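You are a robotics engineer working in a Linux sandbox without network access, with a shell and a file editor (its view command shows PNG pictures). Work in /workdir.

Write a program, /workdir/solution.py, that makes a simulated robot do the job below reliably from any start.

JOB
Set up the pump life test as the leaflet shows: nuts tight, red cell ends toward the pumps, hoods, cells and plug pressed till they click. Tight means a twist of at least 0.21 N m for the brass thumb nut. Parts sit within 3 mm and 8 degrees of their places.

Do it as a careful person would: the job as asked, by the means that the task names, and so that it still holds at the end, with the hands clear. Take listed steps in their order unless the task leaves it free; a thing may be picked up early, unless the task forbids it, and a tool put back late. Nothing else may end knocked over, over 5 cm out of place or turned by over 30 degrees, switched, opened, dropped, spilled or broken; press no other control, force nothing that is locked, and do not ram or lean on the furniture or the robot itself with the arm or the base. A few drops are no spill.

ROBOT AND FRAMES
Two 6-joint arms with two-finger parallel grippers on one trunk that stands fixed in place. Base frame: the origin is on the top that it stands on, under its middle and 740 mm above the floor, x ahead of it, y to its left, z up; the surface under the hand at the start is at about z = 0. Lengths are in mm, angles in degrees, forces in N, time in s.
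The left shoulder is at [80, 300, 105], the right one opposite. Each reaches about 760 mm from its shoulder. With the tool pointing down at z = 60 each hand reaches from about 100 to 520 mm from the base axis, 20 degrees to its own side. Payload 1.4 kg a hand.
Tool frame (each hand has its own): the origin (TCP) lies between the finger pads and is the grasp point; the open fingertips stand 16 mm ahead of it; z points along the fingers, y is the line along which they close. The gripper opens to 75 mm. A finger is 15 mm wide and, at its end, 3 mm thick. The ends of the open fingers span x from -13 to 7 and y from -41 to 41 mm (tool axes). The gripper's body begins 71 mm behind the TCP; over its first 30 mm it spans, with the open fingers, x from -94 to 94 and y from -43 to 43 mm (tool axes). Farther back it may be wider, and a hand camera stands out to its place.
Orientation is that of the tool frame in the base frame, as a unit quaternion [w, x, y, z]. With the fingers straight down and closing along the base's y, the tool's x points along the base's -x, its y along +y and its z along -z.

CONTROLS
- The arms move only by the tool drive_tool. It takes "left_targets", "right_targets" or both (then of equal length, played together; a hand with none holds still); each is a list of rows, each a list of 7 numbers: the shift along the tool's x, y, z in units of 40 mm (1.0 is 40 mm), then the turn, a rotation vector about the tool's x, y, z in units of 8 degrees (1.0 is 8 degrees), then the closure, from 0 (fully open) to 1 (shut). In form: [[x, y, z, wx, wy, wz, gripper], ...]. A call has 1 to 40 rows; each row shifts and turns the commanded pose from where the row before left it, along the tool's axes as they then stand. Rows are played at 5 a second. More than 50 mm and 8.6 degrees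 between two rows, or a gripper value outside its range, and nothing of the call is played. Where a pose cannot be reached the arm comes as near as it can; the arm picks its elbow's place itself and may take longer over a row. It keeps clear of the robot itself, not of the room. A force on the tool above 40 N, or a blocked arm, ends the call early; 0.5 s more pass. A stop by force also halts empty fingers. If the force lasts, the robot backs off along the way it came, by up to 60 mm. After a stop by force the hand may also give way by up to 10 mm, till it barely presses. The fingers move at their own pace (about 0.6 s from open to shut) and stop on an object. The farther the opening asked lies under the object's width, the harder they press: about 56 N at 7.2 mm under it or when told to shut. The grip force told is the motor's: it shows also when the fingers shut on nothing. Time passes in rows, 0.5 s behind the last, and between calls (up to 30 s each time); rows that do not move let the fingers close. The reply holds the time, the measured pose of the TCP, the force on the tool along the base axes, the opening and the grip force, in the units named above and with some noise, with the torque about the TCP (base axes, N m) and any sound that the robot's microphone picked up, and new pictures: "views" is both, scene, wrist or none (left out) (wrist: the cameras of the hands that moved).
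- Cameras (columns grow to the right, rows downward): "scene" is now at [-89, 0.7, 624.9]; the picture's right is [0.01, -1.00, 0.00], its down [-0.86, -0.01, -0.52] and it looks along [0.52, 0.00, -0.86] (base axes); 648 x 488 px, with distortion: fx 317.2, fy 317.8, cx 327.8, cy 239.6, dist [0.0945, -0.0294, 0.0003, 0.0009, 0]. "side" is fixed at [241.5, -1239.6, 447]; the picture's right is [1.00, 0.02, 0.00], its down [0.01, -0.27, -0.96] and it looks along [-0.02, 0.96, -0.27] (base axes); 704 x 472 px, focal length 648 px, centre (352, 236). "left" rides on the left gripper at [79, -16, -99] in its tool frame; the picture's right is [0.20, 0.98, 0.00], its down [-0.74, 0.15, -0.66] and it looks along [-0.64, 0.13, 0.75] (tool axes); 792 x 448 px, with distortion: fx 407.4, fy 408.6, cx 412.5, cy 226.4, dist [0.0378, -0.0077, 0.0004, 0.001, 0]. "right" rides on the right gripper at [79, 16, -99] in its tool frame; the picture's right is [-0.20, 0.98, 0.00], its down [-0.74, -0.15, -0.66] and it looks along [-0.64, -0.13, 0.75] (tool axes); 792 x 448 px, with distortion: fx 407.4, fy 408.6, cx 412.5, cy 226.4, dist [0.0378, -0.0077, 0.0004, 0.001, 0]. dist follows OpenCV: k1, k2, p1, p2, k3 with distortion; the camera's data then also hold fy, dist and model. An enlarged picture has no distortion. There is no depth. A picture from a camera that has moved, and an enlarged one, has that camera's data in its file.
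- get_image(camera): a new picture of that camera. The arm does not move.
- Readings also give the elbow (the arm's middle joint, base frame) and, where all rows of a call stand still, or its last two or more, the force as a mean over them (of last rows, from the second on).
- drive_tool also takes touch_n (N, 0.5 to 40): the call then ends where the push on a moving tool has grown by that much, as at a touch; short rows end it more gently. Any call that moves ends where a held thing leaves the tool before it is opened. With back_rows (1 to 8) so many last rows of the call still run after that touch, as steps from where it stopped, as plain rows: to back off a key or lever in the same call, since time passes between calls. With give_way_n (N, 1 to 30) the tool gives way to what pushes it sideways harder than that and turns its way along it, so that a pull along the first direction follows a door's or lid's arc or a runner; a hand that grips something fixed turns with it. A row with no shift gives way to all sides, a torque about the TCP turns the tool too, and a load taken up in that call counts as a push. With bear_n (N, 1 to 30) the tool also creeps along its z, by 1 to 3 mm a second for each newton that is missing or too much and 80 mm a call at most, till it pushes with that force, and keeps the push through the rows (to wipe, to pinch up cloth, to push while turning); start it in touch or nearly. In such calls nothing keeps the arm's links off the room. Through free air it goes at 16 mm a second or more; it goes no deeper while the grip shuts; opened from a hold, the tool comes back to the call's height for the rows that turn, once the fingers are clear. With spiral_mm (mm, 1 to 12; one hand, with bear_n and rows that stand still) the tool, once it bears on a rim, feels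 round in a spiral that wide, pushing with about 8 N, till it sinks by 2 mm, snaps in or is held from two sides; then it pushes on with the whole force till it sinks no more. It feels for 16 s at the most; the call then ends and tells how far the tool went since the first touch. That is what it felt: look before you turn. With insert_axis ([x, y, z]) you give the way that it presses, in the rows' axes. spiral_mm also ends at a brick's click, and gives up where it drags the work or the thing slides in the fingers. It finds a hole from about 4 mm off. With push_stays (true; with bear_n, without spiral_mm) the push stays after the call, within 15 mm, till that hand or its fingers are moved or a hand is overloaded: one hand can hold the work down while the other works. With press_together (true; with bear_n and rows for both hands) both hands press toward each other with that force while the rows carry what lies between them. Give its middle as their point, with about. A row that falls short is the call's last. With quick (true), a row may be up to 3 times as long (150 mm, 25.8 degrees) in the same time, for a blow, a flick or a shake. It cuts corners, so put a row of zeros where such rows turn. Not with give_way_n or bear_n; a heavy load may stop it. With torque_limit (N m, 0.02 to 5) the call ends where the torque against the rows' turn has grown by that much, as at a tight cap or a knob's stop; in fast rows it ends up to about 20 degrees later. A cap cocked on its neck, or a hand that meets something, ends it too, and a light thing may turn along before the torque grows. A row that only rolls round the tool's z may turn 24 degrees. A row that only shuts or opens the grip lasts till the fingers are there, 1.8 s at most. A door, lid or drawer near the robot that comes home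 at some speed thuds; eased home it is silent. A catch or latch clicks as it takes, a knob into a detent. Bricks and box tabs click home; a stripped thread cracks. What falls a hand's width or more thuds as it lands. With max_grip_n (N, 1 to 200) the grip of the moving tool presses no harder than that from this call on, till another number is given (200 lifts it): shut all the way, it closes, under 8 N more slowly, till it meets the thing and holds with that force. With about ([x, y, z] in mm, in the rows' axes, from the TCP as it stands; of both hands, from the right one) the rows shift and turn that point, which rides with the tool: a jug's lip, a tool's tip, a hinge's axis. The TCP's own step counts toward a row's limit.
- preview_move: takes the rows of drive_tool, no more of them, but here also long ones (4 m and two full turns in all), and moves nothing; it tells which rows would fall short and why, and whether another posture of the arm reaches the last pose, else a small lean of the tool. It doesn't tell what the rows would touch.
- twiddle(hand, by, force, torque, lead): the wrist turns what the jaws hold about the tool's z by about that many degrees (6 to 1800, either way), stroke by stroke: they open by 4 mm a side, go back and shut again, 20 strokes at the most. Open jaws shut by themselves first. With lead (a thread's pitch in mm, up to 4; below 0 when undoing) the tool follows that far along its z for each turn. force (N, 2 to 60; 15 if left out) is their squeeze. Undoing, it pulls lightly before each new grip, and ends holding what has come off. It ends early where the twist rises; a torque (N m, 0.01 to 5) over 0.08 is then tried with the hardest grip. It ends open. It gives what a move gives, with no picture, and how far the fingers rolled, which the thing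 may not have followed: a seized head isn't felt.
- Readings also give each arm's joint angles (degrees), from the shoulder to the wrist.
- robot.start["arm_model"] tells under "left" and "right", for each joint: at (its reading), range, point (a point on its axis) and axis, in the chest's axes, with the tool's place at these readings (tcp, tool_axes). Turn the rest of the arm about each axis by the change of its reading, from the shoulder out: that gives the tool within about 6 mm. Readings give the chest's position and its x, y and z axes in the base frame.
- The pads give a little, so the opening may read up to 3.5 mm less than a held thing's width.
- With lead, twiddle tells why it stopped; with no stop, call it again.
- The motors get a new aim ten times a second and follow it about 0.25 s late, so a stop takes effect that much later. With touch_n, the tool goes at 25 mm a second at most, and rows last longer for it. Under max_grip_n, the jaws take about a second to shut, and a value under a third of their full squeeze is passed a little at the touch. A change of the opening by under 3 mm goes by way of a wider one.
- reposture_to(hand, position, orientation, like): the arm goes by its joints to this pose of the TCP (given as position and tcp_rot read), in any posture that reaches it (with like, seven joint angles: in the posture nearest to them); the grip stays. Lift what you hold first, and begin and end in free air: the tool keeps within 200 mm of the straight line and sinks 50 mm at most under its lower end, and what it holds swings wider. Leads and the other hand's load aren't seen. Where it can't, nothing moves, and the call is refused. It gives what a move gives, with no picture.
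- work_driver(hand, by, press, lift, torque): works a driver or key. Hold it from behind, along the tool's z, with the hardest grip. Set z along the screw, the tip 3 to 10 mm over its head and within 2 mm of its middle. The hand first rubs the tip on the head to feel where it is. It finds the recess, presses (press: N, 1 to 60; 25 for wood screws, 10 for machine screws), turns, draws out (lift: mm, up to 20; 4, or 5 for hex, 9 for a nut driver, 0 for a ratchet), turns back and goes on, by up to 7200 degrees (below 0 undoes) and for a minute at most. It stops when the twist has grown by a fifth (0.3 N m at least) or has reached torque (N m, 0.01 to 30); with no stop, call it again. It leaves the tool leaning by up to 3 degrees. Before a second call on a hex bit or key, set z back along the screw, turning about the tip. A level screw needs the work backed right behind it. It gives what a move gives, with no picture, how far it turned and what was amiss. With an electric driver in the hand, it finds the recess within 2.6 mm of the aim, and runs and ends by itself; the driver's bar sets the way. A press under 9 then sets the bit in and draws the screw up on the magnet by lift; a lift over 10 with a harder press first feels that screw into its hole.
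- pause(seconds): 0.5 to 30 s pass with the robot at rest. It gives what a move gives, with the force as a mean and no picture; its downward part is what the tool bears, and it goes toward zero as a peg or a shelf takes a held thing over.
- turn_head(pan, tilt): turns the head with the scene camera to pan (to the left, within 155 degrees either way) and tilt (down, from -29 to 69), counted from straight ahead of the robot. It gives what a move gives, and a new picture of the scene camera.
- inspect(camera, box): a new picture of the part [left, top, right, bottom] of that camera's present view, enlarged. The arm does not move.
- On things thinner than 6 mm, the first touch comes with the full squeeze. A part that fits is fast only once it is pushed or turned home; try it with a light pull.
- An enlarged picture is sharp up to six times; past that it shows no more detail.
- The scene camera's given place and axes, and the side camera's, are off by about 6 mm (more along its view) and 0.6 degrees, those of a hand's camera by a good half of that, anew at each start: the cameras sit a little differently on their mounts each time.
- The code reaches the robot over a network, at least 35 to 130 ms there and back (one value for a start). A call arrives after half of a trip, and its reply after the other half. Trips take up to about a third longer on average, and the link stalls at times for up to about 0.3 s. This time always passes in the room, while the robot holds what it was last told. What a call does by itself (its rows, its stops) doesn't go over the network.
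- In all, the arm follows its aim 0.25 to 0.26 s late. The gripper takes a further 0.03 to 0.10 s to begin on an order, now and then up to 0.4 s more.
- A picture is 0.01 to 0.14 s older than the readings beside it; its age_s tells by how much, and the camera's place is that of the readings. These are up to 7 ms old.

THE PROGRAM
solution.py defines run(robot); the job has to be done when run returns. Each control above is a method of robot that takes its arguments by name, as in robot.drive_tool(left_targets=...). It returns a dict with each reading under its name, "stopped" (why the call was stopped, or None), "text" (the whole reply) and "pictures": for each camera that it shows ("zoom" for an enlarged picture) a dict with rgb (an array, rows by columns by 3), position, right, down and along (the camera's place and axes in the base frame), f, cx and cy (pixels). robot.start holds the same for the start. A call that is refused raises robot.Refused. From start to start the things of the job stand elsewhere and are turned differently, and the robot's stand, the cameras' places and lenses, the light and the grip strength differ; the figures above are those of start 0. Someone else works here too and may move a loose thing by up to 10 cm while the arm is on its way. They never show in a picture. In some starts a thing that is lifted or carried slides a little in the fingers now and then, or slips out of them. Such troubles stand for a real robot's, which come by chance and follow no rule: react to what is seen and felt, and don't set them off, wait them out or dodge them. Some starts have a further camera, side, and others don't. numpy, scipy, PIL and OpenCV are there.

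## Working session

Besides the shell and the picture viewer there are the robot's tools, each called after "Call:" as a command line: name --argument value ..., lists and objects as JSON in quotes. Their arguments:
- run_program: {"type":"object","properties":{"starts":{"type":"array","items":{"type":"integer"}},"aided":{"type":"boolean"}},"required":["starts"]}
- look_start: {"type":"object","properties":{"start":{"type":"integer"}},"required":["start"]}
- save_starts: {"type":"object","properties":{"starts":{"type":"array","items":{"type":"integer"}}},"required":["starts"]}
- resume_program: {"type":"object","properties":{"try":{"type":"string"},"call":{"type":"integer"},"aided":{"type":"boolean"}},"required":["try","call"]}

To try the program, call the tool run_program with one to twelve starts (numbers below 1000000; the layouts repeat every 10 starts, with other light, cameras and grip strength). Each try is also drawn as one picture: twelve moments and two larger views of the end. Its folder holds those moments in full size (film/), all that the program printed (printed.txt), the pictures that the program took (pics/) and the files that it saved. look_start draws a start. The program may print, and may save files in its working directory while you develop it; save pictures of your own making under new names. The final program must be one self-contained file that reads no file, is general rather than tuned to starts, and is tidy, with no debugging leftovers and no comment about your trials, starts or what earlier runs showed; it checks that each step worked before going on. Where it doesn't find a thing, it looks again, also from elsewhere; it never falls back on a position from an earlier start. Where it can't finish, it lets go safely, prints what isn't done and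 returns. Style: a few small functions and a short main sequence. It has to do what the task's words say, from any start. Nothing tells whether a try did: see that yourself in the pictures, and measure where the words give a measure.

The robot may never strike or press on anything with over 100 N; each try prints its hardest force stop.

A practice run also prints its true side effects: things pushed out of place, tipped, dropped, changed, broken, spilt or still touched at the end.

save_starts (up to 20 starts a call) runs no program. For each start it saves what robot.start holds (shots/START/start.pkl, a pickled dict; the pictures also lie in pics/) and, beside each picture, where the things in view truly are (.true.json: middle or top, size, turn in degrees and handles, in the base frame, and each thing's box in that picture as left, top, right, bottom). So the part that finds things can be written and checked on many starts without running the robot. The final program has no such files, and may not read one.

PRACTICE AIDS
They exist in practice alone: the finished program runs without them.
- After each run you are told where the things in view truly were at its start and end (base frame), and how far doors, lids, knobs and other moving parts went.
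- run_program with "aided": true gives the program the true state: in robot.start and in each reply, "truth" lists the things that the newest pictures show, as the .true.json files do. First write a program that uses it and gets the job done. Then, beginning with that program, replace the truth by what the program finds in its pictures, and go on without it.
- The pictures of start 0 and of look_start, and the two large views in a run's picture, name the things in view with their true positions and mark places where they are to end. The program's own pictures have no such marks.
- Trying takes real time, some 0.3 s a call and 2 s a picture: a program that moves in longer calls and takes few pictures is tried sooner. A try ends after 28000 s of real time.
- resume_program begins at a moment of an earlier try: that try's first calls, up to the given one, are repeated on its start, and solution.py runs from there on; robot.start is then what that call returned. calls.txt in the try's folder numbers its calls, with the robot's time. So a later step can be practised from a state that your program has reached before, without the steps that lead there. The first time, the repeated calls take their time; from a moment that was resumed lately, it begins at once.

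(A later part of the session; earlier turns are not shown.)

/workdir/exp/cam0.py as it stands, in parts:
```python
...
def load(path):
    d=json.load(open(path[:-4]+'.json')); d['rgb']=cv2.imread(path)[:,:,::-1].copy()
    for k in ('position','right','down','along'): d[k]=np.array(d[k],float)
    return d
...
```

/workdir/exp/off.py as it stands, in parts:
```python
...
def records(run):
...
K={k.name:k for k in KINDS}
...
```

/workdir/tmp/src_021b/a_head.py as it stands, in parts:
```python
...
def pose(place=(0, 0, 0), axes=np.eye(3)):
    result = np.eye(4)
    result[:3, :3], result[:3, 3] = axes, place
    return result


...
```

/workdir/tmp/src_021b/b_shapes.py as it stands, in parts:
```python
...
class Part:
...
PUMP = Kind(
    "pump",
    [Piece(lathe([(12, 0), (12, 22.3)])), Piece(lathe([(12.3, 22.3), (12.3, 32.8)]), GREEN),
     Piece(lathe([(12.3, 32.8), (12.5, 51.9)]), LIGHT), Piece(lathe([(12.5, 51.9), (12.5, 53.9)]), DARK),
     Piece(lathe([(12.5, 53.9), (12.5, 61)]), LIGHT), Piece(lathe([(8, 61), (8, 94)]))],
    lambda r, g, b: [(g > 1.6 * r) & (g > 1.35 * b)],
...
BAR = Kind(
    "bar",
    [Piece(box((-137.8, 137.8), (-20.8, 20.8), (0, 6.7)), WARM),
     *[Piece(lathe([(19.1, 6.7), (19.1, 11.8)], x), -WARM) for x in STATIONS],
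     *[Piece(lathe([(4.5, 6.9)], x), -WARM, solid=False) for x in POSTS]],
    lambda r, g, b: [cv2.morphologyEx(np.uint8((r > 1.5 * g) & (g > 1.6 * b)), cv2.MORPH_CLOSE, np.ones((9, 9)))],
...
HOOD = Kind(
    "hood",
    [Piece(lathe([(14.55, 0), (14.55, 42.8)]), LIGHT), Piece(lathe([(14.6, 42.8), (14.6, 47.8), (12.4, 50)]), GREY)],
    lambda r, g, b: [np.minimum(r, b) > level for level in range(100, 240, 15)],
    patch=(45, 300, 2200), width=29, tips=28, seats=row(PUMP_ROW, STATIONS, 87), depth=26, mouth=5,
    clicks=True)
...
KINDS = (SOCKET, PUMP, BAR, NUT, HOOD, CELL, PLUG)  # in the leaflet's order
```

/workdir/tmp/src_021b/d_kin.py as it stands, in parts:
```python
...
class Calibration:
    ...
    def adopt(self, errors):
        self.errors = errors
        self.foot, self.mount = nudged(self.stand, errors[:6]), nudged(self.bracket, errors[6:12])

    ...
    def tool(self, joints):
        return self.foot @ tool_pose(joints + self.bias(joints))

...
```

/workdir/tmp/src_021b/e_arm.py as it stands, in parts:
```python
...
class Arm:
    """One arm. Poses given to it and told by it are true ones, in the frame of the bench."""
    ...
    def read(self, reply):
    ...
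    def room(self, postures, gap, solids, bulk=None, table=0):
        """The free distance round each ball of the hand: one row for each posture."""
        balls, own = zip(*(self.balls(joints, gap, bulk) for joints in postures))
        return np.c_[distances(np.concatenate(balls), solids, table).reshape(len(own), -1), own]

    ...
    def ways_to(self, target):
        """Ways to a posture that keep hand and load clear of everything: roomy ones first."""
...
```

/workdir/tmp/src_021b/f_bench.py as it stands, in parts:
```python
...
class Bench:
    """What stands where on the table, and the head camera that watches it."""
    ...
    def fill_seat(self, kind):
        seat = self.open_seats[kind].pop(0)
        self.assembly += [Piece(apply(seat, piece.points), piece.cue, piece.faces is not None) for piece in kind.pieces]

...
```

```bash
cd /workdir && grep -v -E "\] examine |  swing|  settle|stroke|tighten|may " runs/022_start253/log.txt | awk -F'[][ ]' '$2>=455 && $2<=735' | cut -c1-260 | head -150
```

```text
[472 682s 617r]    REPLY {'stopped': 'stopped in row 12 (left hand): the held thing left the tool; the commanded pose is now the measured one', 'stopped in row 12 (left hand)': 'the held thing left the tool; the commanded pose is now the measured one'} F [-0.3
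[490 705s 638r] glide [-0.68  0.5  19.28] miss [ 2.46 -1.1   1.07 -0.16 -0.39  0.21]
[491 705s 639r] drift 0.57 482.0 [ 0.71  0.11 -1.92  0.07 -0.01  0.26]
[491 705s 639r] SEATED nut 0.61 [ 0.43 -0.76 -0.1   0.    0.    0.  ] 41.65
[492 705s 639r] travel [ 95. -20.  15.  -8.   0.   0.] rows 19 spare [ 0.47  6.07 30.  ]
[497 712s 646r] parts [('nut', 182, -280), ('hood', 309, -217), ('hood', 156, -157), ('hood', 380, -212), ('hood', 247, -292), ('cell', 451, -196), ('cell', 438, -258), ('cell', 452, -334), ('cell', 450, -288), ('plug', 327, -267)]
[509 712s 655r] MOVE nut right False 5.16 [ 181.75 -280.2     0.  ] [120. -90.   0.] lean 12.0
[510 712s 655r] travel [  8.38 -37.18  58.1  -31.33  -8.05 -38.01] rows 11 spare [ 1.   30.    5.92]
[513 723s 658r] refind nut 0.98 75.2 moved [ 0.6  -1.34 -0.01  0.    0.    0.1 ] z -0.84
[515 725s 660r] glide [  0.45  -1.21 -18.54] miss [-0.24 -0.71  0.65 -0.11 -0.24 -0.04]
[516 727s 661r] gripped nut 26.4 34.3 [0.43 0.7  0.72 0.14 0.05 0.17]
[517 728s 662r] glide [ 0.  0. 18.] miss [-0.7  -0.19 -0.08 -0.02  0.07  0.06]
[518 728s 662r] travel [ 75.46 -11.14  43.39 -45.81  -0.13   0.78] rows 19 spare [1.   7.63 7.99]
[521 735s 668r] drift 0.67 427.01 [-0.1  -0.16 -0.88 -0.22 -0.34 -0.05]
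[521 735s 668r] hold nut 0 [ 0.99  0.43 -0.42  0.19  0.29] [ 0.99  0.01 -0.51  0.73  0.13] [ 0.99  0.22 -0.49  0.51  0.5 ]
[521 735s 668r] line up [-0.93 -0.22  0.89  0.66  0.36  0.04]
[522 737s 670r] glide [ -0.8   -0.45 -17.13] miss [ 0.03  0.74  0.89  0.38  0.17 -0.05]
[523 738s 671r] push 5 [-0.5  -1.66 -1.5  -0.35 -0.09  0.07] [-0.4  1.4  4.5] clicks 0
[523 738s 671r] PRESSED nut True 5 [-0.47 -1.78 -1.51 -0.35 -0.09  0.07]
[526 741s 673r] glide [ 0.02  0.04 19.  ] miss [ 0.62  1.52 -0.03  0.26 -0.05  0.06]
[527 741s 673r] travel [-95. -20.  15.  -8.   0.   0.] rows 24 spare [ 1.    8.28 30.  ]
[532 749s 681r] parts [('nut', 119, -92), ('hood', 309, -217), ('hood', 380, -212), ('hood', 156, -157), ('cell', 451, -196), ('cell', 438, -258), ('cell', 452, -334), ('cell', 450, -288), ('plug', 327, -267)]
[533 749s 682r] MOVE nut right True 2.64 [119.16 -92.22   0.  ] [ 351.01 -127.45   87.  ] lean -0.0
[534 749s 682r] travel [ 71.49  -0.29  34.84 -36.07  -0.14 -20.04] rows 21 spare [ 1.   30.    7.76]
[537 757s 686r] refind nut 0.92 71.87 moved [ 0.86  0.23 -0.   -0.    0.   -0.37] z -0.8
[539 759s 687r] glide [  1.37   1.34 -16.93] miss [ 1.39  2.02  1.07  0.25 -0.07 -0.19]
[541 763s 689r] gripped nut 26.5 33.4 [ 0.32 -0.41 -0.61  0.08 -0.33  0.26]
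[542 764s 690r] glide [ 0.  0. 18.] miss [ 1.03  2.74  0.94  0.36 -0.12  0.  ]
[543 764s 690r] travel [ 27.94  22.09 -13.51 -10.14  -0.54 -26.4 ] rows 11 spare [ 0.58  8.33 10.1 ]
[546 769s 695r] drift 0.69 453.98 [ 1.32 -0.83 -0.77  0.56 -0.28  0.23]
[546 769s 695r] hold nut 0 [ 0.85  0.07 -0.23  0.03  0.02] [ 0.85 -0.01 -0.25  0.13  0.  ] [ 0.87 -0.44 -0.31  0.53 -0.83]
[546 769s 695r] line up [-1.61  0.55  1.68 -0.39  0.57 -0.32]
[552 781s 718r] DIP nut 0 3.52 [ 0.45 -0.74 14.48 -0.18  0.19 -0.13]
[553 782s 719r] glide [-0.51  0.68 -6.99] miss [-1.26  0.48  1.17  0.09  0.09  0.09]
[554 784s 721r] push 5 [ 1.69 -0.59 -1.65 -0.18 -0.14 -0.08] [ 0.3 -1.6  3.2] clicks 0
[554 784s 721r] PRESSED nut True 5 [ 1.74 -0.65 -1.64 -0.18 -0.14 -0.08]
[609 910s 849r]    REPLY {'stopped': 'stopped in row 16 (right hand): the held thing left the tool; the commanded pose is now the measured one', 'stopped in row 16 (right hand)': 'the held thing left the tool; the commanded pose is now the measured one'} F [-4
[625 932s 865r] glide [-0.6  -0.31 19.04] miss [ 0.74  0.64  1.6   0.22 -0.27 -0.04]
[626 932s 866r] drift 0.72 701.13 [-0.11  0.06  0.98 -0.5   0.61 -0.15]
[626 932s 866r] SEATED nut 0.68 [ 1.26 -0.24 -1.15  0.    0.    0.  ] 45.46
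[627 932s 866r] travel [-95. -20.  15.  -8.   0.   0.] rows 22 spare [ 1.   10.04 30.  ]
[632 939s 871r] parts [('hood', 309, -217), ('hood', 156, -157), ('hood', 380, -212), ('cell', 451, -196), ('cell', 438, -258), ('cell', 452, -334), ('cell', 450, -288), ('plug', 327, -267)]
[633 939s 872r] travel [-39.7   25.78 -25.52  -5.08  -1.38 -19.26] rows 23 spare [16. 30. 30.]
[636 947s 875r] drift 0.7 649.48 [ 0.43 -0.61  0.57  0.13  0.1  -0.04]
[636 947s 875r] SEATED hood 0.08 [ 1.28  0.96  0.54 -0.    0.    0.  ] 6.71
[637 947s 875r] travel [-36.42  26.73 -26.85  -4.65  -1.32  17.45] rows 7 spare [16. 30. 30.]
[640 950s 877r] drift 0.61 628.33 [ 0.24 -1.24  0.63  0.23 -0.14  0.05]
[640 950s 877r] SEATED hood 0.14 [-0.02  0.51 -1.18 -0.    0.    0.  ] 11.62
[640 950s 904r] stray 0.7 35.0 [464.93  71.25  20.73] [ 0.02 -1.   -0.05]
[641 950s 911r] travel [-32.69  47.29 -44.85  -7.26  -1.25 -52.65] rows 11 spare [ 2.94 30.   30.  ]
[644 977s 914r] drift 0.59 368.92 [ 0.47 -0.6   1.72  0.11 -0.51 -0.12]
[645 977s 914r] travel [-29.63  51.84 -53.6   -5.07  -1.19  -0.69] rows 9 spare [16. 30. 30.]
[648 980s 916r] drift 1.0 41.0 [0. 0. 0. 0. 0. 0.]
[649 980s 916r] travel [-26.14  50.99 -51.43  -4.32  -1.13  50.79] rows 9 spare [16. 30. 30.]
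[652 983s 919r] drift 1.0 16.0 [0. 0. 0. 0. 0. 0.]
[652 983s 921r] EXAMINED hood 3 False [464.93  71.25  20.73] [ 0.02 -1.   -0.05] False
[652 983s 921r] stray 0.63 29.0 [465.77 -77.55  20.16] [ 0.01  1.   -0.04]
[653 983s 923r] travel [ 95. -20.  15.  -8.   0.   0.] rows 23 spare [16. 30. 30.]
[656 993s 926r] travel [ 25.63  48.46 -47.03  -7.    -0.25 -50.17] rows 23 spare [16. 30. 30.]
[659 999s 929r] drift 0.0 0 [0. 0. 0. 0. 0. 0.]
[660 999s 930r] travel [ 29.29  51.04 -52.24  -6.42  -0.24   1.16] rows 9 spare [16. 30. 30.]
[663 1002s 932r] drift 0.0 0 [0. 0. 0. 0. 0. 0.]
[664 1002s 932r] travel [ 32.82  47.42 -45.22  -7.8   -0.22  52.64] rows 9 spare [16. 30. 30.]
[667 1005s 934r] drift 0.57 400.1 [-0.53  0.66 -3.    0.45  0.31 -0.27]
[667 1005s 936r] EXAMINED hood 3 False [465.77 -77.55  20.16] [ 0.01  1.   -0.04] False
[667 1005s 952r] stray 0.69 38.0 [297.97 413.41  15.29] [ 0.09 -0.99 -0.13]
[668 1005s 957r] travel [-95. -20.  15.  -8.   0.   0.] rows 27 spare [16. 30. 30.]
[671 1029s 961r] travel [ 18.42   4.17  19.44 -21.93  -0.17 -49.38] rows 18 spare [16. 30. 30.]
[674 1034s 963r] drift 0.67 44.03 [0. 0. 0. 0. 0. 0.]
[675 1034s 963r] travel [ 23.69   7.79  15.39 -21.56  -0.06   0.36] rows 9 spare [16. 30. 30.]
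[678 1037s 966r] drift 0.0 0 [0. 0. 0. 0. 0. 0.]
[679 1037s 966r] travel [ 29.54   5.71  17.66 -21.79   0.06  49.51] rows 9 spare [16. 30. 30.]
[682 1041s 968r] drift 0.0 0 [0. 0. 0. 0. 0. 0.]
[682 1041s 969r] EXAMINED hood 3 False [297.97 413.41  15.29] [ 0.09 -0.99 -0.13] False
[682 1041s 1000r] stray 0.72 43.0 [ 191.46 -359.52   17.13] [-0.72 -0.68  0.12]
[683 1041s 1008r] travel [-69.9   56.71 -52.3  -45.18 -28.19 -60.33] rows 34 spare [ 1.56 30.   20.58]
[686 1076s 1012r] drift 0.0 0 [0. 0. 0. 0. 0. 0.]
[687 1076s 1012r] travel [-70.18  45.17 -46.06 -32.13 -18.89 -32.81] rows 6 spare [ 2.58 20.58 17.43]
[690 1079s 1014r] drift 0.0 0 [0. 0. 0. 0. 0. 0.]
[691 1079s 1015r] travel [ 95. -20.  15.  -8.   0.   0.] rows 35 spare [ 3.43 17.43 30.  ]
[694 1089s 1019r] travel [-35.34 -23.96  41.87 -18.95  -0.6  -43.52] rows 9 spare [14.55 30.   28.55]
[697 1092s 1021r] drift 0.0 0 [0. 0. 0. 0. 0. 0.]
[697 1092s 1023r] EXAMINED hood 3 True [ 192.51 -361.57   15.09] [-0.67 -0.74  0.02] True
[698 1092s 1024r] travel [-95. -20.  15.  -8.   0.   0.] rows 9 spare [14.55 28.55 30.  ]
[701 1098s 1026r] MOVE hood right True 3.42 [ 206.8  -345.64   14.76] [350.58  71.55  87.  ] lean 59.12
[702 1098s 1026r] travel [-72.99  -3.56  47.75 -19.22  19.07 -56.74] rows 10 spare [ 1.   30.   14.95]
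[705 1104s 1029r] refind hood 0.86 101.0 moved [-0.86  0.14  0.36 -0.28  0.13  0.38] z 15.12
[707 1106s 1030r] glide [ -0.88   0.69 -28.52] miss [-0.04 -0.93  0.74 -0.21 -0.    0.3 ]
[708 1108s 1031r] gripped hood 28.1 34.8 [ 0.12  1.37  0.21  0.31  0.03 -0.12]
[709 1109s 1032r] glide [ 0.  0. 18.] miss [ 0.44 -2.14  1.21 -0.15 -0.06 -0.14]
[710 1109s 1033r] travel [ 52.88   1.92  22.79 -85.72  -1.56   0.1 ] rows 32 spare [1.   9.54 8.98]
[713 1119s 1039r] drift 0.74 61.86 [0. 0. 0. 0. 0. 0.]
[713 1119s 1039r] hold hood 0 [ 0.27 -0.63  0.08 -1.18 -0.4 ] [ 0.27 -0.73  0.07 -1.1  -0.61] [ 0.27 -0.58  0.07 -1.24 -0.39]
[713 1119s 1039r] line up [-1.93 -1.85 -2.06 -0.29  0.02 -0.07]
[720 1134s 1048r] STALL 2.88 [ 0.41  0.17 -2.85 -0.13  0.06 -0.16]
[721 1137s 1050r] DIP hood 0 3.28 [-0.24  0.09  1.72 -0.05  0.2  -0.12]
[722 1138s 1052r] push 5 [-1.08 -0.07  0.5  -0.16  0.43  0.06] [ 0.  -1.1  5. ] clicks 0
[723 1140s 1053r]    REPLY {'heard': 'snap'} F [-0.2 -0.3  7.9] M [ 0.08 -0.12 -0.03] gap 28.1
[723 1140s 1053r] push 9 [-2.21 -1.39 -4.23 -0.63  0.71  0.19] [-0.2 -0.3  7.9] clicks 1
[724 1141s 1054r] push 4 [-1.68 -0.68 -3.25 -0.4   0.5   0.21] [0.3 0.7 3.5] clicks 1
[724 1141s 1054r] PRESSED hood True 9 [-2.02 -0.91 -3.35 -0.4   0.5   0.21]
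[727 1144s 1056r] glide [-0.37  0.05 28.98] miss [ 1.13  1.54  4.23  0.37 -0.29  0.1 ]
[728 1144s 1057r] drift 0.54 96.33 [ 1.11 -0.14  0.56 -0.02  0.1  -0.07]
[728 1144s 1057r] SEATED hood 0.26 [-0.19 -0.21  0.79  0.    0.   -0.  ] 32.0
[728 1144s 1057r] FAILED the hood does not sit in its place ['fit_all', 'carry_out', 'seat']
[729 1144s 1057r] travel [-95. -20.  15.  -8.   0.   0.] rows 27 spare [11.36 25.53 30.  ]
[730 1150s 1059r]    REPLY {'heard': 'pop'} F [-0.3 -0.7  0.4] M [0.02 0.02 0.06] gap 38.1
[734 1152s 1064r] parts [('hood', 309, -217), ('hood', 156, -157), ('hood', 380, -212), ('cell', 451, -196), ('cell', 438, -258), ('cell', 452, -334), ('cell', 450, -288), ('plug', 327, -267)]
[735 1152s 1065r] travel [-39.7   25.78 -25.52  -5.08  -1.38 -19.26] rows 23 spare [16. 30. 30.]
```

```bash
cd /workdir && cat exp/seen.py | head -30; ls runs/022_start253/pics | awk -F_ '$1>=494 && $1<=540'| grep png; sed -n '509,530p' runs/022_start253/calls.txt | cut -c1-200
```

```text
exec(open('/workdir/exp/off.py').read())
# seen.py scale cols run:call[:x0,y0,x1,y1] ...
ims=[]; R={}
for a in sys.argv[3:]:
    p=a.split(':'); run=p[0]
    if run not in R: R[run]=records('runs/'+run)
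    r=min(R[run],key=lambda r:abs(r['call']-int(p[1]))); x0,y0,x1,y1=map(int,p[2].split(',')) if len(p)>2 else (0,0,800,600)
    s=float(sys.argv[1])*792/(min(x1,792)-x0)
    ims.append(label(cv2.resize(np.clip(view_of(r).rgb[y0:y1,x0:x1,::-1],0,255).astype(np.uint8),None,fx=s,fy=s,interpolation=cv2.INTER_CUBIC),f"{run[-3:]} {r['call']} {r['name']}"))
mont(ims,int(sys.argv[2]),'tmp/see.png')
509 718.0 s preview_move
510 718.1 s preview_move
511 720.8 s drive_tool
512 722.8 s drive_tool
513 722.8 s get_image
514 723.7 s drive_tool
515 725.0 s drive_tool
516 726.8 s drive_tool
517 728.2 s drive_tool
518 728.3 s preview_move
519 732.6 s drive_tool
520 734.6 s drive_tool
521 734.6 s get_image
522 736.8 s drive_tool
523 738.1 s drive_tool
524 738.9 s drive_tool
525 739.8 s drive_tool
526 741.4 s drive_tool
527 741.5 s preview_move
528 746.8 s drive_tool
529 748.8 s drive_tool
530 748.8 s inspect
```

```bash
cd /workdir && python3 exp/seen.py 0.8 2 022_start253:497 022_start253:513 022_start253:521 022_start253:532 && grep -E "^\[(49[7-9]|50[0-9]|51[0-9]|52[0-9]) " runs/022_start253/log.txt | cut -c1-220
```

```text
[497 712s 646r] parts [('nut', 182, -280), ('hood', 309, -217), ('hood', 156, -157), ('hood', 380, -212), ('hood', 247, -292), ('cell', 451, -196), ('cell', 438, -258), ('cell', 452, -334), ('cell', 450, -288), ('plug', 
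[498 712s 649r] may left [ 185.43 -274.17   18.35] [-70.5   55.48 -41.96 -46.12 -35.04 -41.21] True True
[499 712s 650r] may right [ 179.32 -278.72   19.08] [  8.38 -37.18  58.1  -31.33  -8.05 -38.01] True True
[500 712s 650r] may right [149.74  89.03  18.1 ] [ 77.53  40.34 -20.98 -21.15  -0.15  -1.37] True True
[501 712s 650r] may left [145.    95.    18.35] [-78.04 -37.9   67.34 -68.71  21.34  24.56] True False
[502 712s 652r] may left [150.    97.07  18.35] [-50.48 -35.71  66.51 -67.82 -28.23 -30.56] True True
[503 712s 652r] may right [149.26  87.25  19.08] [ 77.76  27.72  -1.65 -39.96  -0.75  -1.62] True True
[504 712s 653r] may right [ 179.03 -239.74   18.1 ] [ 17.72 -21.81  52.13 -31.43  -0.28 -31.57] True True
[505 712s 653r] may left [ 178.17 -233.17   18.35] [-77.15  34.39  -2.49 -76.97   0.13   1.4 ] True True
[506 712s 653r] may right [ 177.25 -239.26   19.08] [ 26.43 -33.67  56.94 -33.54  -8.23 -39.69] True True
[507 712s 654r] may right [119.74 -90.97  18.1 ] [ 75.46   0.95  33.55 -36.06  -0.15   0.69] True True
[508 712s 654r] may left [118.17 -83.17  18.35] [-81.92   2.84  41.01 -88.55   3.5    4.8 ] True True
[509 712s 655r] may right [119.26 -92.75  19.08] [ 75.54 -11.2   43.62 -46.09  -0.28   0.55] True True
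[509 712s 655r] MOVE nut right False 5.16 [ 181.75 -280.2     0.  ] [120. -90.   0.] lean 12.0
[510 712s 655r] travel [  8.38 -37.18  58.1  -31.33  -8.05 -38.01] rows 11 spare [ 1.   30.    5.92]
[512 723s 657r]   swing [  8.38 -37.18  58.1  -31.33  -8.05 -38.01] off [ 0.04  0.18 -0.19  0.17 -0.14 -0.27] F [-0.8  0.1 -0.3]
[513 723s 658r] refind nut 0.98 75.2 moved [ 0.6  -1.34 -0.01  0.    0.    0.1 ] z -0.84
[514 724s 659r]   settle 0.64 [ 0.45 -1.21 -0.54  0.12 -0.13  0.37] [-0.7  -0.09  0.17 -0.34  0.27  1.03]
[515 725s 660r] glide [  0.45  -1.21 -18.54] miss [-0.24 -0.71  0.65 -0.11 -0.24 -0.04]
[515 725s 660r]   settle 0.47 [-0.24 -0.71 -0.35 -0.11 -0.24 -0.04] [ 0.04 -0.42  0.21 -0.07 -0.19  0.07]
[516 727s 661r] gripped nut 26.4 34.3 [0.43 0.7  0.72 0.14 0.05 0.17]
[517 728s 662r] glide [ 0.  0. 18.] miss [-0.7  -0.19 -0.08 -0.02  0.07  0.06]
[518 728s 662r] travel [ 75.46 -11.14  43.39 -45.81  -0.13   0.78] rows 19 spare [1.   7.63 7.99]
[520 735s 667r]   swing [ 75.46 -11.14  43.39 -45.81  -0.13   0.78] off [ 0.04  0.3  -0.29  0.15 -0.12  0.01] F [1.3 1.7 0.5]
[521 735s 668r] drift 0.67 427.01 [-0.1  -0.16 -0.88 -0.22 -0.34 -0.05]
[521 735s 668r] hold nut 0 [ 0.99  0.43 -0.42  0.19  0.29] [ 0.99  0.01 -0.51  0.73  0.13] [ 0.99  0.22 -0.49  0.51  0.5 ]
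[521 735s 668r] line up [-0.93 -0.22  0.89  0.66  0.36  0.04]
[522 737s 670r] glide [ -0.8   -0.45 -17.13] miss [ 0.03  0.74  0.89  0.38  0.17 -0.05]
[523 738s 671r] push 5 [-0.5  -1.66 -1.5  -0.35 -0.09  0.07] [-0.4  1.4  4.5] clicks 0
[523 738s 671r] PRESSED nut True 5 [-0.47 -1.78 -1.51 -0.35 -0.09  0.07]
[526 741s 673r] glide [ 0.02  0.04 19.  ] miss [ 0.62  1.52 -0.03  0.26 -0.05  0.06]
[527 741s 673r] travel [-95. -20.  15.  -8.   0.   0.] rows 24 spare [ 1.    8.28 30.  ]
[529 749s 677r]   swing [-95. -20.  15.  -8.   0.   0.] off [-0.13  0.03  0.51 -0.31  0.01  0.08] F [ 0.7 -0.1  0.3]
```

View /workdir/tmp/see.png

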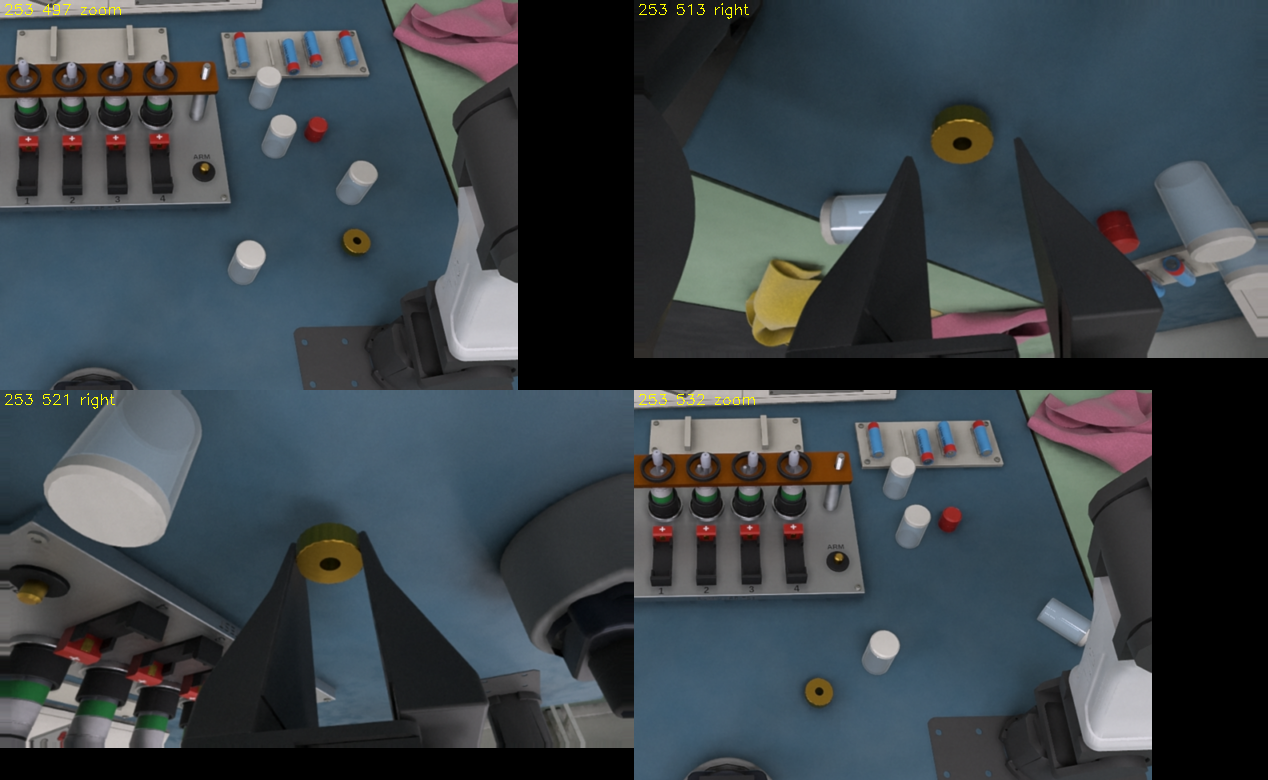

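```bash
cd /workdir && cat exp/off.py && cat > exp/path1.py <<'E'
exec(open('/workdir/exp/off.py').read())
class Rb:
    start=pickle.load(open('shots/0/start.pkl','rb')); n=0
    def preview_move(**k): return dict(text='every row is in reach')
def restore(run,call):
    S=pickle.load(open(f'runs/{run}/states.pkl','rb')); s=S[max(c for c in S if c<=call)]; K={k.name:k for k in KINDS}
    b=Bench(Rb); vars(b.overview).update(s['ov']); vars(b).update(s['b'])
    b.trays=[(p,PUMP.tray if n==2 else BAR.tray) for p,n in s['trays']]
    for n,c in s['filled'].items():
        for _ in range(c): b.fill_seat(K[n])
    r=min((r for r in records('runs/'+run) if r['call']>=call and r['name']!='zoom'),key=lambda r:r['call'])
    b.parts=[Part(K[n],p) for n,p in r['parts']]
    arms=[Arm(Rb,b,n) for n in ('left','right')]
    for a,d in zip(arms,s['arms']): a.model.adopt(d['errors']); vars(a).update(d['a'])
    return b,arms
if __name__=='__main__' and sys.argv[0].endswith('path1.py'):
    b,arms=restore('022_start253',509); a=arms[1]; a.opening=38
    t=np.array([8.38,-37.18,58.1,-31.33,-8.05,-38.01]); way=next(a.ways_to(t))
    hood=[p for p in b.parts if p.kind is HOOD and p.pose[1,3]<-280][0]
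    for q in [a.aim,*way]:
        r=a.room([q],38,[(hood.pose,HOOD.pieces)],table=-100)[0]
        print(q,a.model.tool(q)[:3,3],r[:-1].min().round(1),r[:-1].argmin())
E
python3 exp/path1.py
```

```text
import glob
for f in sorted(glob.glob('/workdir/src/[a-z]_*.py')): exec(compile(open(f).read(),f,'exec'))
exec(open('/workdir/exp/dev.py').read())
def note(*a): pass
def note_view(*a): pass
def note_reply(*a): pass
def pieces(P): return [Piece(*p[1:]) for p in P]
def records(run):
    out=[]; f=open(run+'/views.pkl','rb')
    while True:
        try: out.append(pickle.load(f))
        except EOFError: break
    for name in ('zoom','left','right'):
        files=[p for p in sorted(glob.glob(f'{run}/pics/*_{name}.png'),key=lambda p:int(p.split('/')[-1].split('_')[0])) if '/000_' not in p]
        rs=[r for r in out if r['name']==name]
        files=files[-len(rs):] if rs else []
        for r,p in zip(rs,files): r['file']=p; r['n']=int(p.split('/')[-1].split('_')[0])
    return out
def view_of(r):
    v=View(load(r['file']),r['balance']); v.pose=r['pose']; v.rec=r
    if r['mount'] is not None:
        v.hand=r['pose']@inv(r['mount']); _,rims,roots=finger_pieces(r['gap']); v.blockers=[(v.hand,rims+roots)]
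    return v
def truth(s):
    return json.load(open(f'/workdir/shots/{s%10}/pics/000_scene.true.json'))['things']

class Rb:
    start=pickle.load(open('/workdir/shots/0/start.pkl','rb')); n=0
    def preview_move(**k): Rb.n+=1; assert len(list(k.values())[0])<=40; return dict(text='every row is in reach')
K={k.name:k for k in KINDS}
def bench_at(r):
    b=Bench(Rb); b.fixture=r['fixture']
    for n,c in r['seats'].items():
        while len(b.open_seats[K[n]])>c: b.fill_seat(K[n])
    b.parts=[Part(K[n],p) for n,p in r['parts']]
    b.trays=[(b.fixture@pose([160,0,0]),BAR.tray)]+[(b.fixture@pose([x,y,0]),PUMP.tray) for x in (80,140) for y in (220,280)]
    return b
def parked_arms(b):
    arms=[Arm(Rb,b,n) for n in ('left','right')]
    for a in arms: a.aim=a.joints=PARKED*[a.side,1,1,1,1,1]; a.opening=50
    return arms
[-95.01 -20.01  14.98  -7.99   0.    -0.  ] [  53.52 -473.13  188.71] 30.0 0
[-89.75 -20.62  16.84  -9.1   -0.41  -1.94] [  69.67 -472.14  182.63] 30.0 0
[-79.14 -21.86  20.58 -11.33  -1.24  -5.85] [ 101.2  -465.49  170.14] 30.0 0
[-68.4  -23.11  24.36 -13.6   -2.08  -9.82] [ 130.65 -452.83  157.21] 30.0 0
[-57.49 -24.38  28.21 -15.9   -2.93 -13.84] [ 156.83 -434.63  143.82] 30.0 0
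[-46.4  -25.67  32.12 -18.24  -3.79 -17.93] [ 178.6  -411.62  129.93] 30.0 0
[-35.09 -26.98  36.1  -20.62  -4.67 -22.1 ] [ 194.98 -384.76  115.53] 30.0 0
[-23.54 -28.33  40.17 -23.06  -5.57 -26.37] [ 205.17 -355.25  100.58] 30.0 0
[-11.73 -29.7   44.34 -25.55  -6.5  -30.72] [ 208.6  -324.55   85.08] 26.2 0
[  0.18 -31.09  48.53 -28.06  -7.43 -35.12] [ 205.17 -294.75   69.3 ] 13.0 1
[  8.51 -33.96  53.94 -30.39  -8.07 -38.14] [ 191.52 -276.55   50.85] 21.6 5
[  8.38 -37.18  58.1  -31.33  -8.05 -38.01] [ 179.26 -278.72   38.06] 21.4 8
```

```bash
cd /workdir && grep -E "FAILED the .* (no longer|has been moved)" runs/01[3-9]*/log.txt runs/022*/log.txt | sed -e "s/\['fit_all.*//" | cut -c1-140 | head -60; ls runs/022_start253/ runs/022_start253/film
```

```text
runs/015_start201/log.txt:[66 101s 99r] FAILED the socket is no longer where it was 
runs/015_start205/log.txt:[535 961s 1019r] FAILED the hood is no longer where it was 
runs/017_start221/log.txt:[391 569s 511r] FAILED the nut is no longer where it was 
runs/017_start224/log.txt:[155 203s 207r] FAILED the socket is no longer where it was 
runs/017_start224/log.txt:[662 1101s 871r] FAILED the nut is no longer where it was 
runs/017_start224/log.txt:[677 1136s 892r] FAILED the nut is no longer where it was 
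runs/017_start224/log.txt:[692 1171s 913r] FAILED the nut is no longer where it was 
runs/017_start224/log.txt:[707 1206s 934r] FAILED the nut is no longer where it was 
runs/017_start224/log.txt:[749 1254s 977r] FAILED the nut is no longer where it was 
runs/017_start224/log.txt:[792 1307s 1047r] FAILED the nut is no longer where it was 
runs/017_start225/log.txt:[127 178s 180r] FAILED the socket is no longer where it was 
runs/018_start220/log.txt:[885 1437s 946r] FAILED the hood is no longer where it was 
runs/019_start235/log.txt:[479 714s 606r] FAILED the nut is no longer where it was 
runs/019_start236/log.txt:[93 92s 116r] FAILED the socket is no longer where it was 
runs/022_start251/log.txt:[241 266s 257r] FAILED the socket is no longer where it was 
runs/022_start255/log.txt:[92 92s 97r] FAILED the socket is no longer where it was 
runs/022_start253/:
calls.txt
film
film.png
log.txt
pics
printed.txt
solution.py
states.pkl
views.pkl

runs/022_start253/film:
00_0s.png
01_72s.png
02_157s.png
03_391s.png
04_672s.png
05_924s.png
06_1269s.png
07_1760s.png
08_2317s.png
09_2851s.png
10_3332s.png
11_3815s.png
```

```bash
cd /workdir && grep -v -E "\] examine |  swing|  settle|stroke|tighten|may " runs/022_start251/log.txt | awk -F'[][ ]' '$2>=696 && $2<=895' | cut -c1-200 | awk 'NR<50 || NR>118'; grep -E "SEATED (pump|bar|socket)" runs/022_start251/log.txt
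```

```text
[696 1034s 929r] MOVE hood left True 1.33 [ 162.52 -124.88    0.  ] [315.   118.31  87.  ] lean 22.0
[697 1034s 929r] travel [-77.93  24.14  -4.2  -42.54  -2.31  -7.22] rows 31 spare [ 1.   30.   13.65]
[700 1047s 934r] refind hood 0.82 99.9 moved [-0.4   0.84  0.01  0.01  0.01 -0.12] z 0.25
[703 1052s 936r] glide [ -1.35   0.54 -29.36] miss [-2.23 -0.24  0.26 -0.09  0.05 -0.22]
[705 1056s 937r] gripped hood 28.0 33.3 [-0.09  1.08  0.61  0.28  0.46  0.22]
[706 1057s 938r] glide [ 0.  0. 18.] miss [ 0.28 -0.11  4.36 -0.61 -0.11  0.05]
[707 1057s 939r] travel [-35.76  -4.26   9.63 -26.47  -2.91  -8.86] rows 13 spare [1.   9.02 8.99]
[710 1062s 943r] drift 0.68 424.41 [ 1.33 -1.09  0.7   0.12  0.06  0.17]
[710 1062s 943r] hold hood 1 [ 0.33 -0.63  0.32  0.06  0.04] [ 0.59 -1.94  0.28 -3.56  0.2 ] [ 0.57 -2.21  0.35 -2.47  0.94]
[710 1062s 943r] line up [-1.35  1.8  -1.11 -0.49 -0.28  0.16]
[713 1070s 949r]    REPLY {'heard': 'snap'} F [-4.4  1.9  4. ] M [-0.04 -0.22  0.03] gap 28.0
[713 1070s 949r] STALL 1.39 [ 0.72 -0.52 -1.34  0.4   0.4  -0.01]
[714 1073s 952r] DIP hood 0 1.5 [-0.1   0.79  3.5   0.87  0.84 -0.08]
[716 1075s 954r]    REPLY {'heard': 'pop'} F [ 0.6 -0.9  0.2] M [-0.03  0.02  0.  ] gap 28.0
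[716 1075s 954r] glide [ 0.15 -0.68 32.64] miss [ 1.15 -0.24  0.03 -0.11  0.04  0.08]
[720 1084s 962r]    REPLY {'heard': 'snap'} F [-3.9  2.   3.5] M [ 0.18 -0.23  0.03] gap 28.2
[720 1084s 962r] STALL 1.72 [ 0.65  0.32 -1.65  0.34  0.6   0.28]
[721 1088s 965r] DIP hood 1 1.65 [-0.01  1.03  3.35  0.57  0.87  0.27]
[723 1090s 968r]    REPLY {'heard': 'pop'} F [ 0.3  0.  -0.3] M [0.05 0.   0.01] gap 28.2
[723 1090s 968r] glide [ 0.02 -1.04 32.69] miss [ 0.36 -0.82  1.21 -0.28 -0.28  0.01]
[724 1090s 968r] travel [-35.81  -4.71  11.   -27.61  -2.91  -8.81] rows 3 spare [1.   8.94 8.99]
[727 1093s 971r] drift 0.67 436.84 [ 1.59 -1.02  0.99  0.2  -0.04  0.05]
[727 1093s 971r] hold hood 0 [ 0.56 -0.33  0.12  0.13 -0.29] [ 0.57 -0.5   0.15  0.67 -0.11] [ 0.57 -0.71  0.18  1.25  0.06]
[727 1093s 971r] line up [-1.43  0.48  0.82  0.2   0.25 -0.13]
[729 1099s 975r]    REPLY {'heard': 'snap'} F [-3.   2.   2.6] M [ 0.05 -0.23  0.  ] gap 28.2
[729 1099s 975r] STALL 1.28 [ 0.63 -0.71 -1.22  0.45  0.42  0.05]
[730 1102s 978r] DIP hood 2 1.32 [ 0.33  0.53  3.68  0.64  0.69 -0.12]
[732 1104s 981r]    REPLY {'heard': 'pop'} F [-0.1 -0.1  0.1] M [0.03 0.04 0.05] gap 28.2
[732 1104s 981r] glide [ 0.34  0.   32.42] miss [ 0.67 -0.15  1.45 -0.07 -0.26  0.05]
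[736 1113s 988r]    REPLY {'heard': 'snap'} F [-2.6  1.9  3.8] M [-0.09 -0.23 -0.02] gap 28.2
[736 1113s 988r] STALL 1.18 [ 2.03 -0.45 -1.11  0.36  0.59  0.04]
[737 1117s 991r] DIP hood 3 1.21 [0.54 0.42 3.79 0.62 0.6  0.02]
[739 1119s 994r]    REPLY {'heard': 'pop'} F [-0.2 -0.6  1.1] M [ 0.    0.02 -0.01] gap 28.2
[739 1119s 994r] glide [-1.01 -0.53 32.51] miss [ 0.58 -0.74  1.68 -0.39 -0.36  0.07]
[740 1119s 994r] travel [-35.85  -4.48  10.73 -27.27  -2.86  -8.78] rows 3 spare [1.   8.64 8.99]
[743 1122s 998r] drift 0.68 463.18 [ 1.73 -0.51  0.75  0.21  0.03  0.22]
[743 1122s 998r] hold hood 0 [ 0.56 -0.15  0.01  0.1  -0.14] [ 0.57 -0.27  0.03  0.48  0.01] [ 0.57 -0.45  0.07  1.03  0.27]
[743 1122s 998r] line up [-1.22 -0.44  0.61 -0.13  0.24 -0.23]
[745 1128s 1002r]    REPLY {'heard': 'snap'} F [-3.8  1.1  3.3] M [-0.13 -0.14 -0.04] gap 28.2
[745 1128s 1002r] STALL 1.72 [ 0.32  0.62 -1.63  0.63  0.56  0.35]
[746 1131s 1005r] DIP hood 4 1.65 [0.33 1.02 3.35 0.83 0.72 0.3 ]
[748 1133s 1008r]    REPLY {'heard': 'pop'} F [-0.6  0.3 -0.2] M [-0.01  0.04 -0.08] gap 28.0
[748 1133s 1008r] glide [ 0.63 -1.6  33.08] miss [ 0.67 -0.43  2.58 -0.46 -0.34 -0.03]
[750 1138s 1012r]    REPLY {'heard': 'snap'} F [-3.4  2.2  2.6] M [-0.16 -0.15 -0.01] gap 28.0
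[750 1138s 1012r] STALL 1.62 [ 1.52 -0.75 -1.52  0.71  0.62  0.02]
[751 1142s 1015r] DIP hood 5 1.62 [ 0.6   1.03  3.38  0.72  0.59 -0.11]
[753 1144s 1018r]    REPLY {'heard': 'pop'} F [-1.1  0.4 -0.6] M [-0.01 -0.01  0.  ] gap 28.0
[753 1144s 1018r] glide [-0.46  0.08 32.77] miss [ 1.61 -0.29  0.88 -0.25 -0.06  0.21]
[754 1144s 1018r] travel [-35.86  -4.37  10.59 -27.1   -2.83  -8.78] rows 3 spare [1.   8.88 8.99]
[843 1297s 1186r] drift 0.64 497.44 [-0.77 -0.86 -1.22  0.07 -0.52 -0.06]
[844 1297s 1187r] travel [-73.25  -7.33  28.36 -21.17   0.58  48.78] rows 9 spare [13. 27. 27.]
[847 1300s 1189r] drift 0.45 258.89 [0. 0. 0. 0. 0. 0.]
[847 1300s 1192r] EXAMINED hood 3 True [119.39  91.58  21.4 ] [0. 0. 1.] False
[848 1300s 1193r] travel [ 95. -20.  15.  -8.   0.   0.] rows 19 spare [13. 27. 30.]
[857 1309s 1204r] MOVE hood left True 0.77 [119.39  91.58   0.  ] [315.   118.31  87.  ] lean 22.0
[858 1309s 1204r] travel [-74.37 -23.7   44.31 -40.66  -9.58 -26.3 ] rows 28 spare [ 1.   30.   13.64]
[861 1320s 1209r] refind hood 0.79 101.0 moved [ 0.06 -0.48  0.02  0.01  0.   -0.25] z 0.98
[863 1323s 1210r] glide [  0.86  -0.28 -29.55] miss [ 0.09 -0.12  0.18 -0.09 -0.   -0.21]
[864 1325s 1211r] gripped hood 27.6 36.5 [-0.09  0.12  0.82  0.09  0.    0.21]
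[865 1326s 1212r] glide [ 0.  0. 18.] miss [ 0.5  -0.78  0.23 -0.19  0.01  0.17]
[866 1326s 1213r] travel [-38.78  -3.6    8.82 -25.22   9.56  21.81] rows 17 spare [1.   8.5  8.99]
[869 1332s 1220r] drift 0.71 214.74 [ 0.85 -1.4   0.37  0.02 -0.1   0.05]
[869 1332s 1220r] hold hood 1 [ 0.32 -0.9   0.45 -0.01  0.09] [ 0.49 -1.93  0.42 -3.67  0.34] [ 0.5  -2.05  0.51 -2.8   1.17]
[869 1332s 1220r] line up [-0.56  0.62 -3.02 -0.04 -0.09  0.18]
[872 1340s 1226r]    REPLY {'heard': 'snap'} F [-2.6  2.3  2.3] M [-0.22 -0.12  0.01] gap 27.6
[872 1340s 1226r] STALL 2.22 [ 0.52 -1.11 -2.19  0.46  0.29 -0.18]
[873 1343s 1230r] DIP hood 0 2.14 [-0.19 -0.31  2.86  0.7   0.49 -0.01]
[875 1345s 1233r]    REPLY {'heard': 'pop'} F [-1.5  1.  -2.1] M [ 0.06 -0.01  0.01] gap 27.6
[875 1345s 1233r] glide [ 0.19  0.15 33.35] miss [ 2.04 -0.15  1.52 -0.15  0.04  0.13]
[878 1353s 1239r]    REPLY {'heard': 'snap'} F [-3.5  3.1  1.7] M [-0.33 -0.06 -0.07] gap 27.6
[878 1353s 1239r] STALL 2.2 [ 0.35 -0.6  -2.18  0.52  0.25 -0.07]
[879 1356s 1242r] DIP hood 1 2.41 [-0.12 -0.38  2.59  0.63  0.44  0.01]
[880 1357s 1244r] glide [-0.18  0.83 -2.63] miss [-0.24  0.85 -2.7   0.19  0.6   0.03]
[881 1358s 1245r] push 5 [-0.08 -0.78  2.32 -0.16 -0.51 -0.18] [ 1.1 -2.   6. ] clicks 1
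[881 1358s 1245r] PRESSED hood True 5 [ 0.28 -0.91  2.37 -0.16 -0.51 -0.18]
[884 1362s 1247r] glide [ 0.05 -0.24 29.8 ] miss [ 1.64 -1.56  1.3  -0.39 -0.13 -0.12]
[885 1362s 1248r] drift 0.73 263.37 [ 0.05  0.95 -0.36 -0.04 -0.06  0.11]
[885 1362s 1248r] SEATED hood 0.7 [-0.2   0.04  0.28  0.    0.   -0.  ] 71.1
[886 1362s 1249r] travel [ 95. -20.  15.  -8.   0.   0.] rows 18 spare [ 1.   10.42 30.  ]
[891 1368s 1261r] parts [('hood', 168, -181), ('hood', 165, -255), ('hood', 231, -240), ('cell', 417, -257), ('cell', 413, -196), ('cell', 414, -150), ('cell', 414, -288), ('plug', 276, -234)]
[114 125s 126r] SEATED socket 0.45 [-0.08  0.11  0.36 -0.   -0.    0.  ] 59.66
[150 168s 164r] SEATED socket 0.36 [ 0.24 -0.16 -0.62 -0.    0.    0.  ] 37.84
[184 213s 203r] SEATED socket 0.64 [-1.24  2.07  0.92  0.    0.   -0.  ] 87.01
[272 306s 291r] SEATED socket 0.66 [-1.03  1.26 -0.54 -0.   -0.    0.  ] 65.76
[303 355s 328r] SEATED pump 0.85 [-1.21 -0.24 -0.04 -0.   -0.    0.  ] 102.0
[331 399s 363r] SEATED pump 0.84 [-0.6   0.79  0.72 -0.    0.   -0.  ] 101.0
[360 444s 398r] SEATED pump 0.87 [-1.29 -0.04 -0.02 -0.    0.    0.  ] 104.0
[388 490s 440r] SEATED pump 0.87 [-0.75  0.86  0.83  0.   -0.    0.  ] 106.0
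[420 542s 482r] SEATED bar 0.87 [-0.52  1.9   1.42  0.07 -0.01  0.02] 675.65
```

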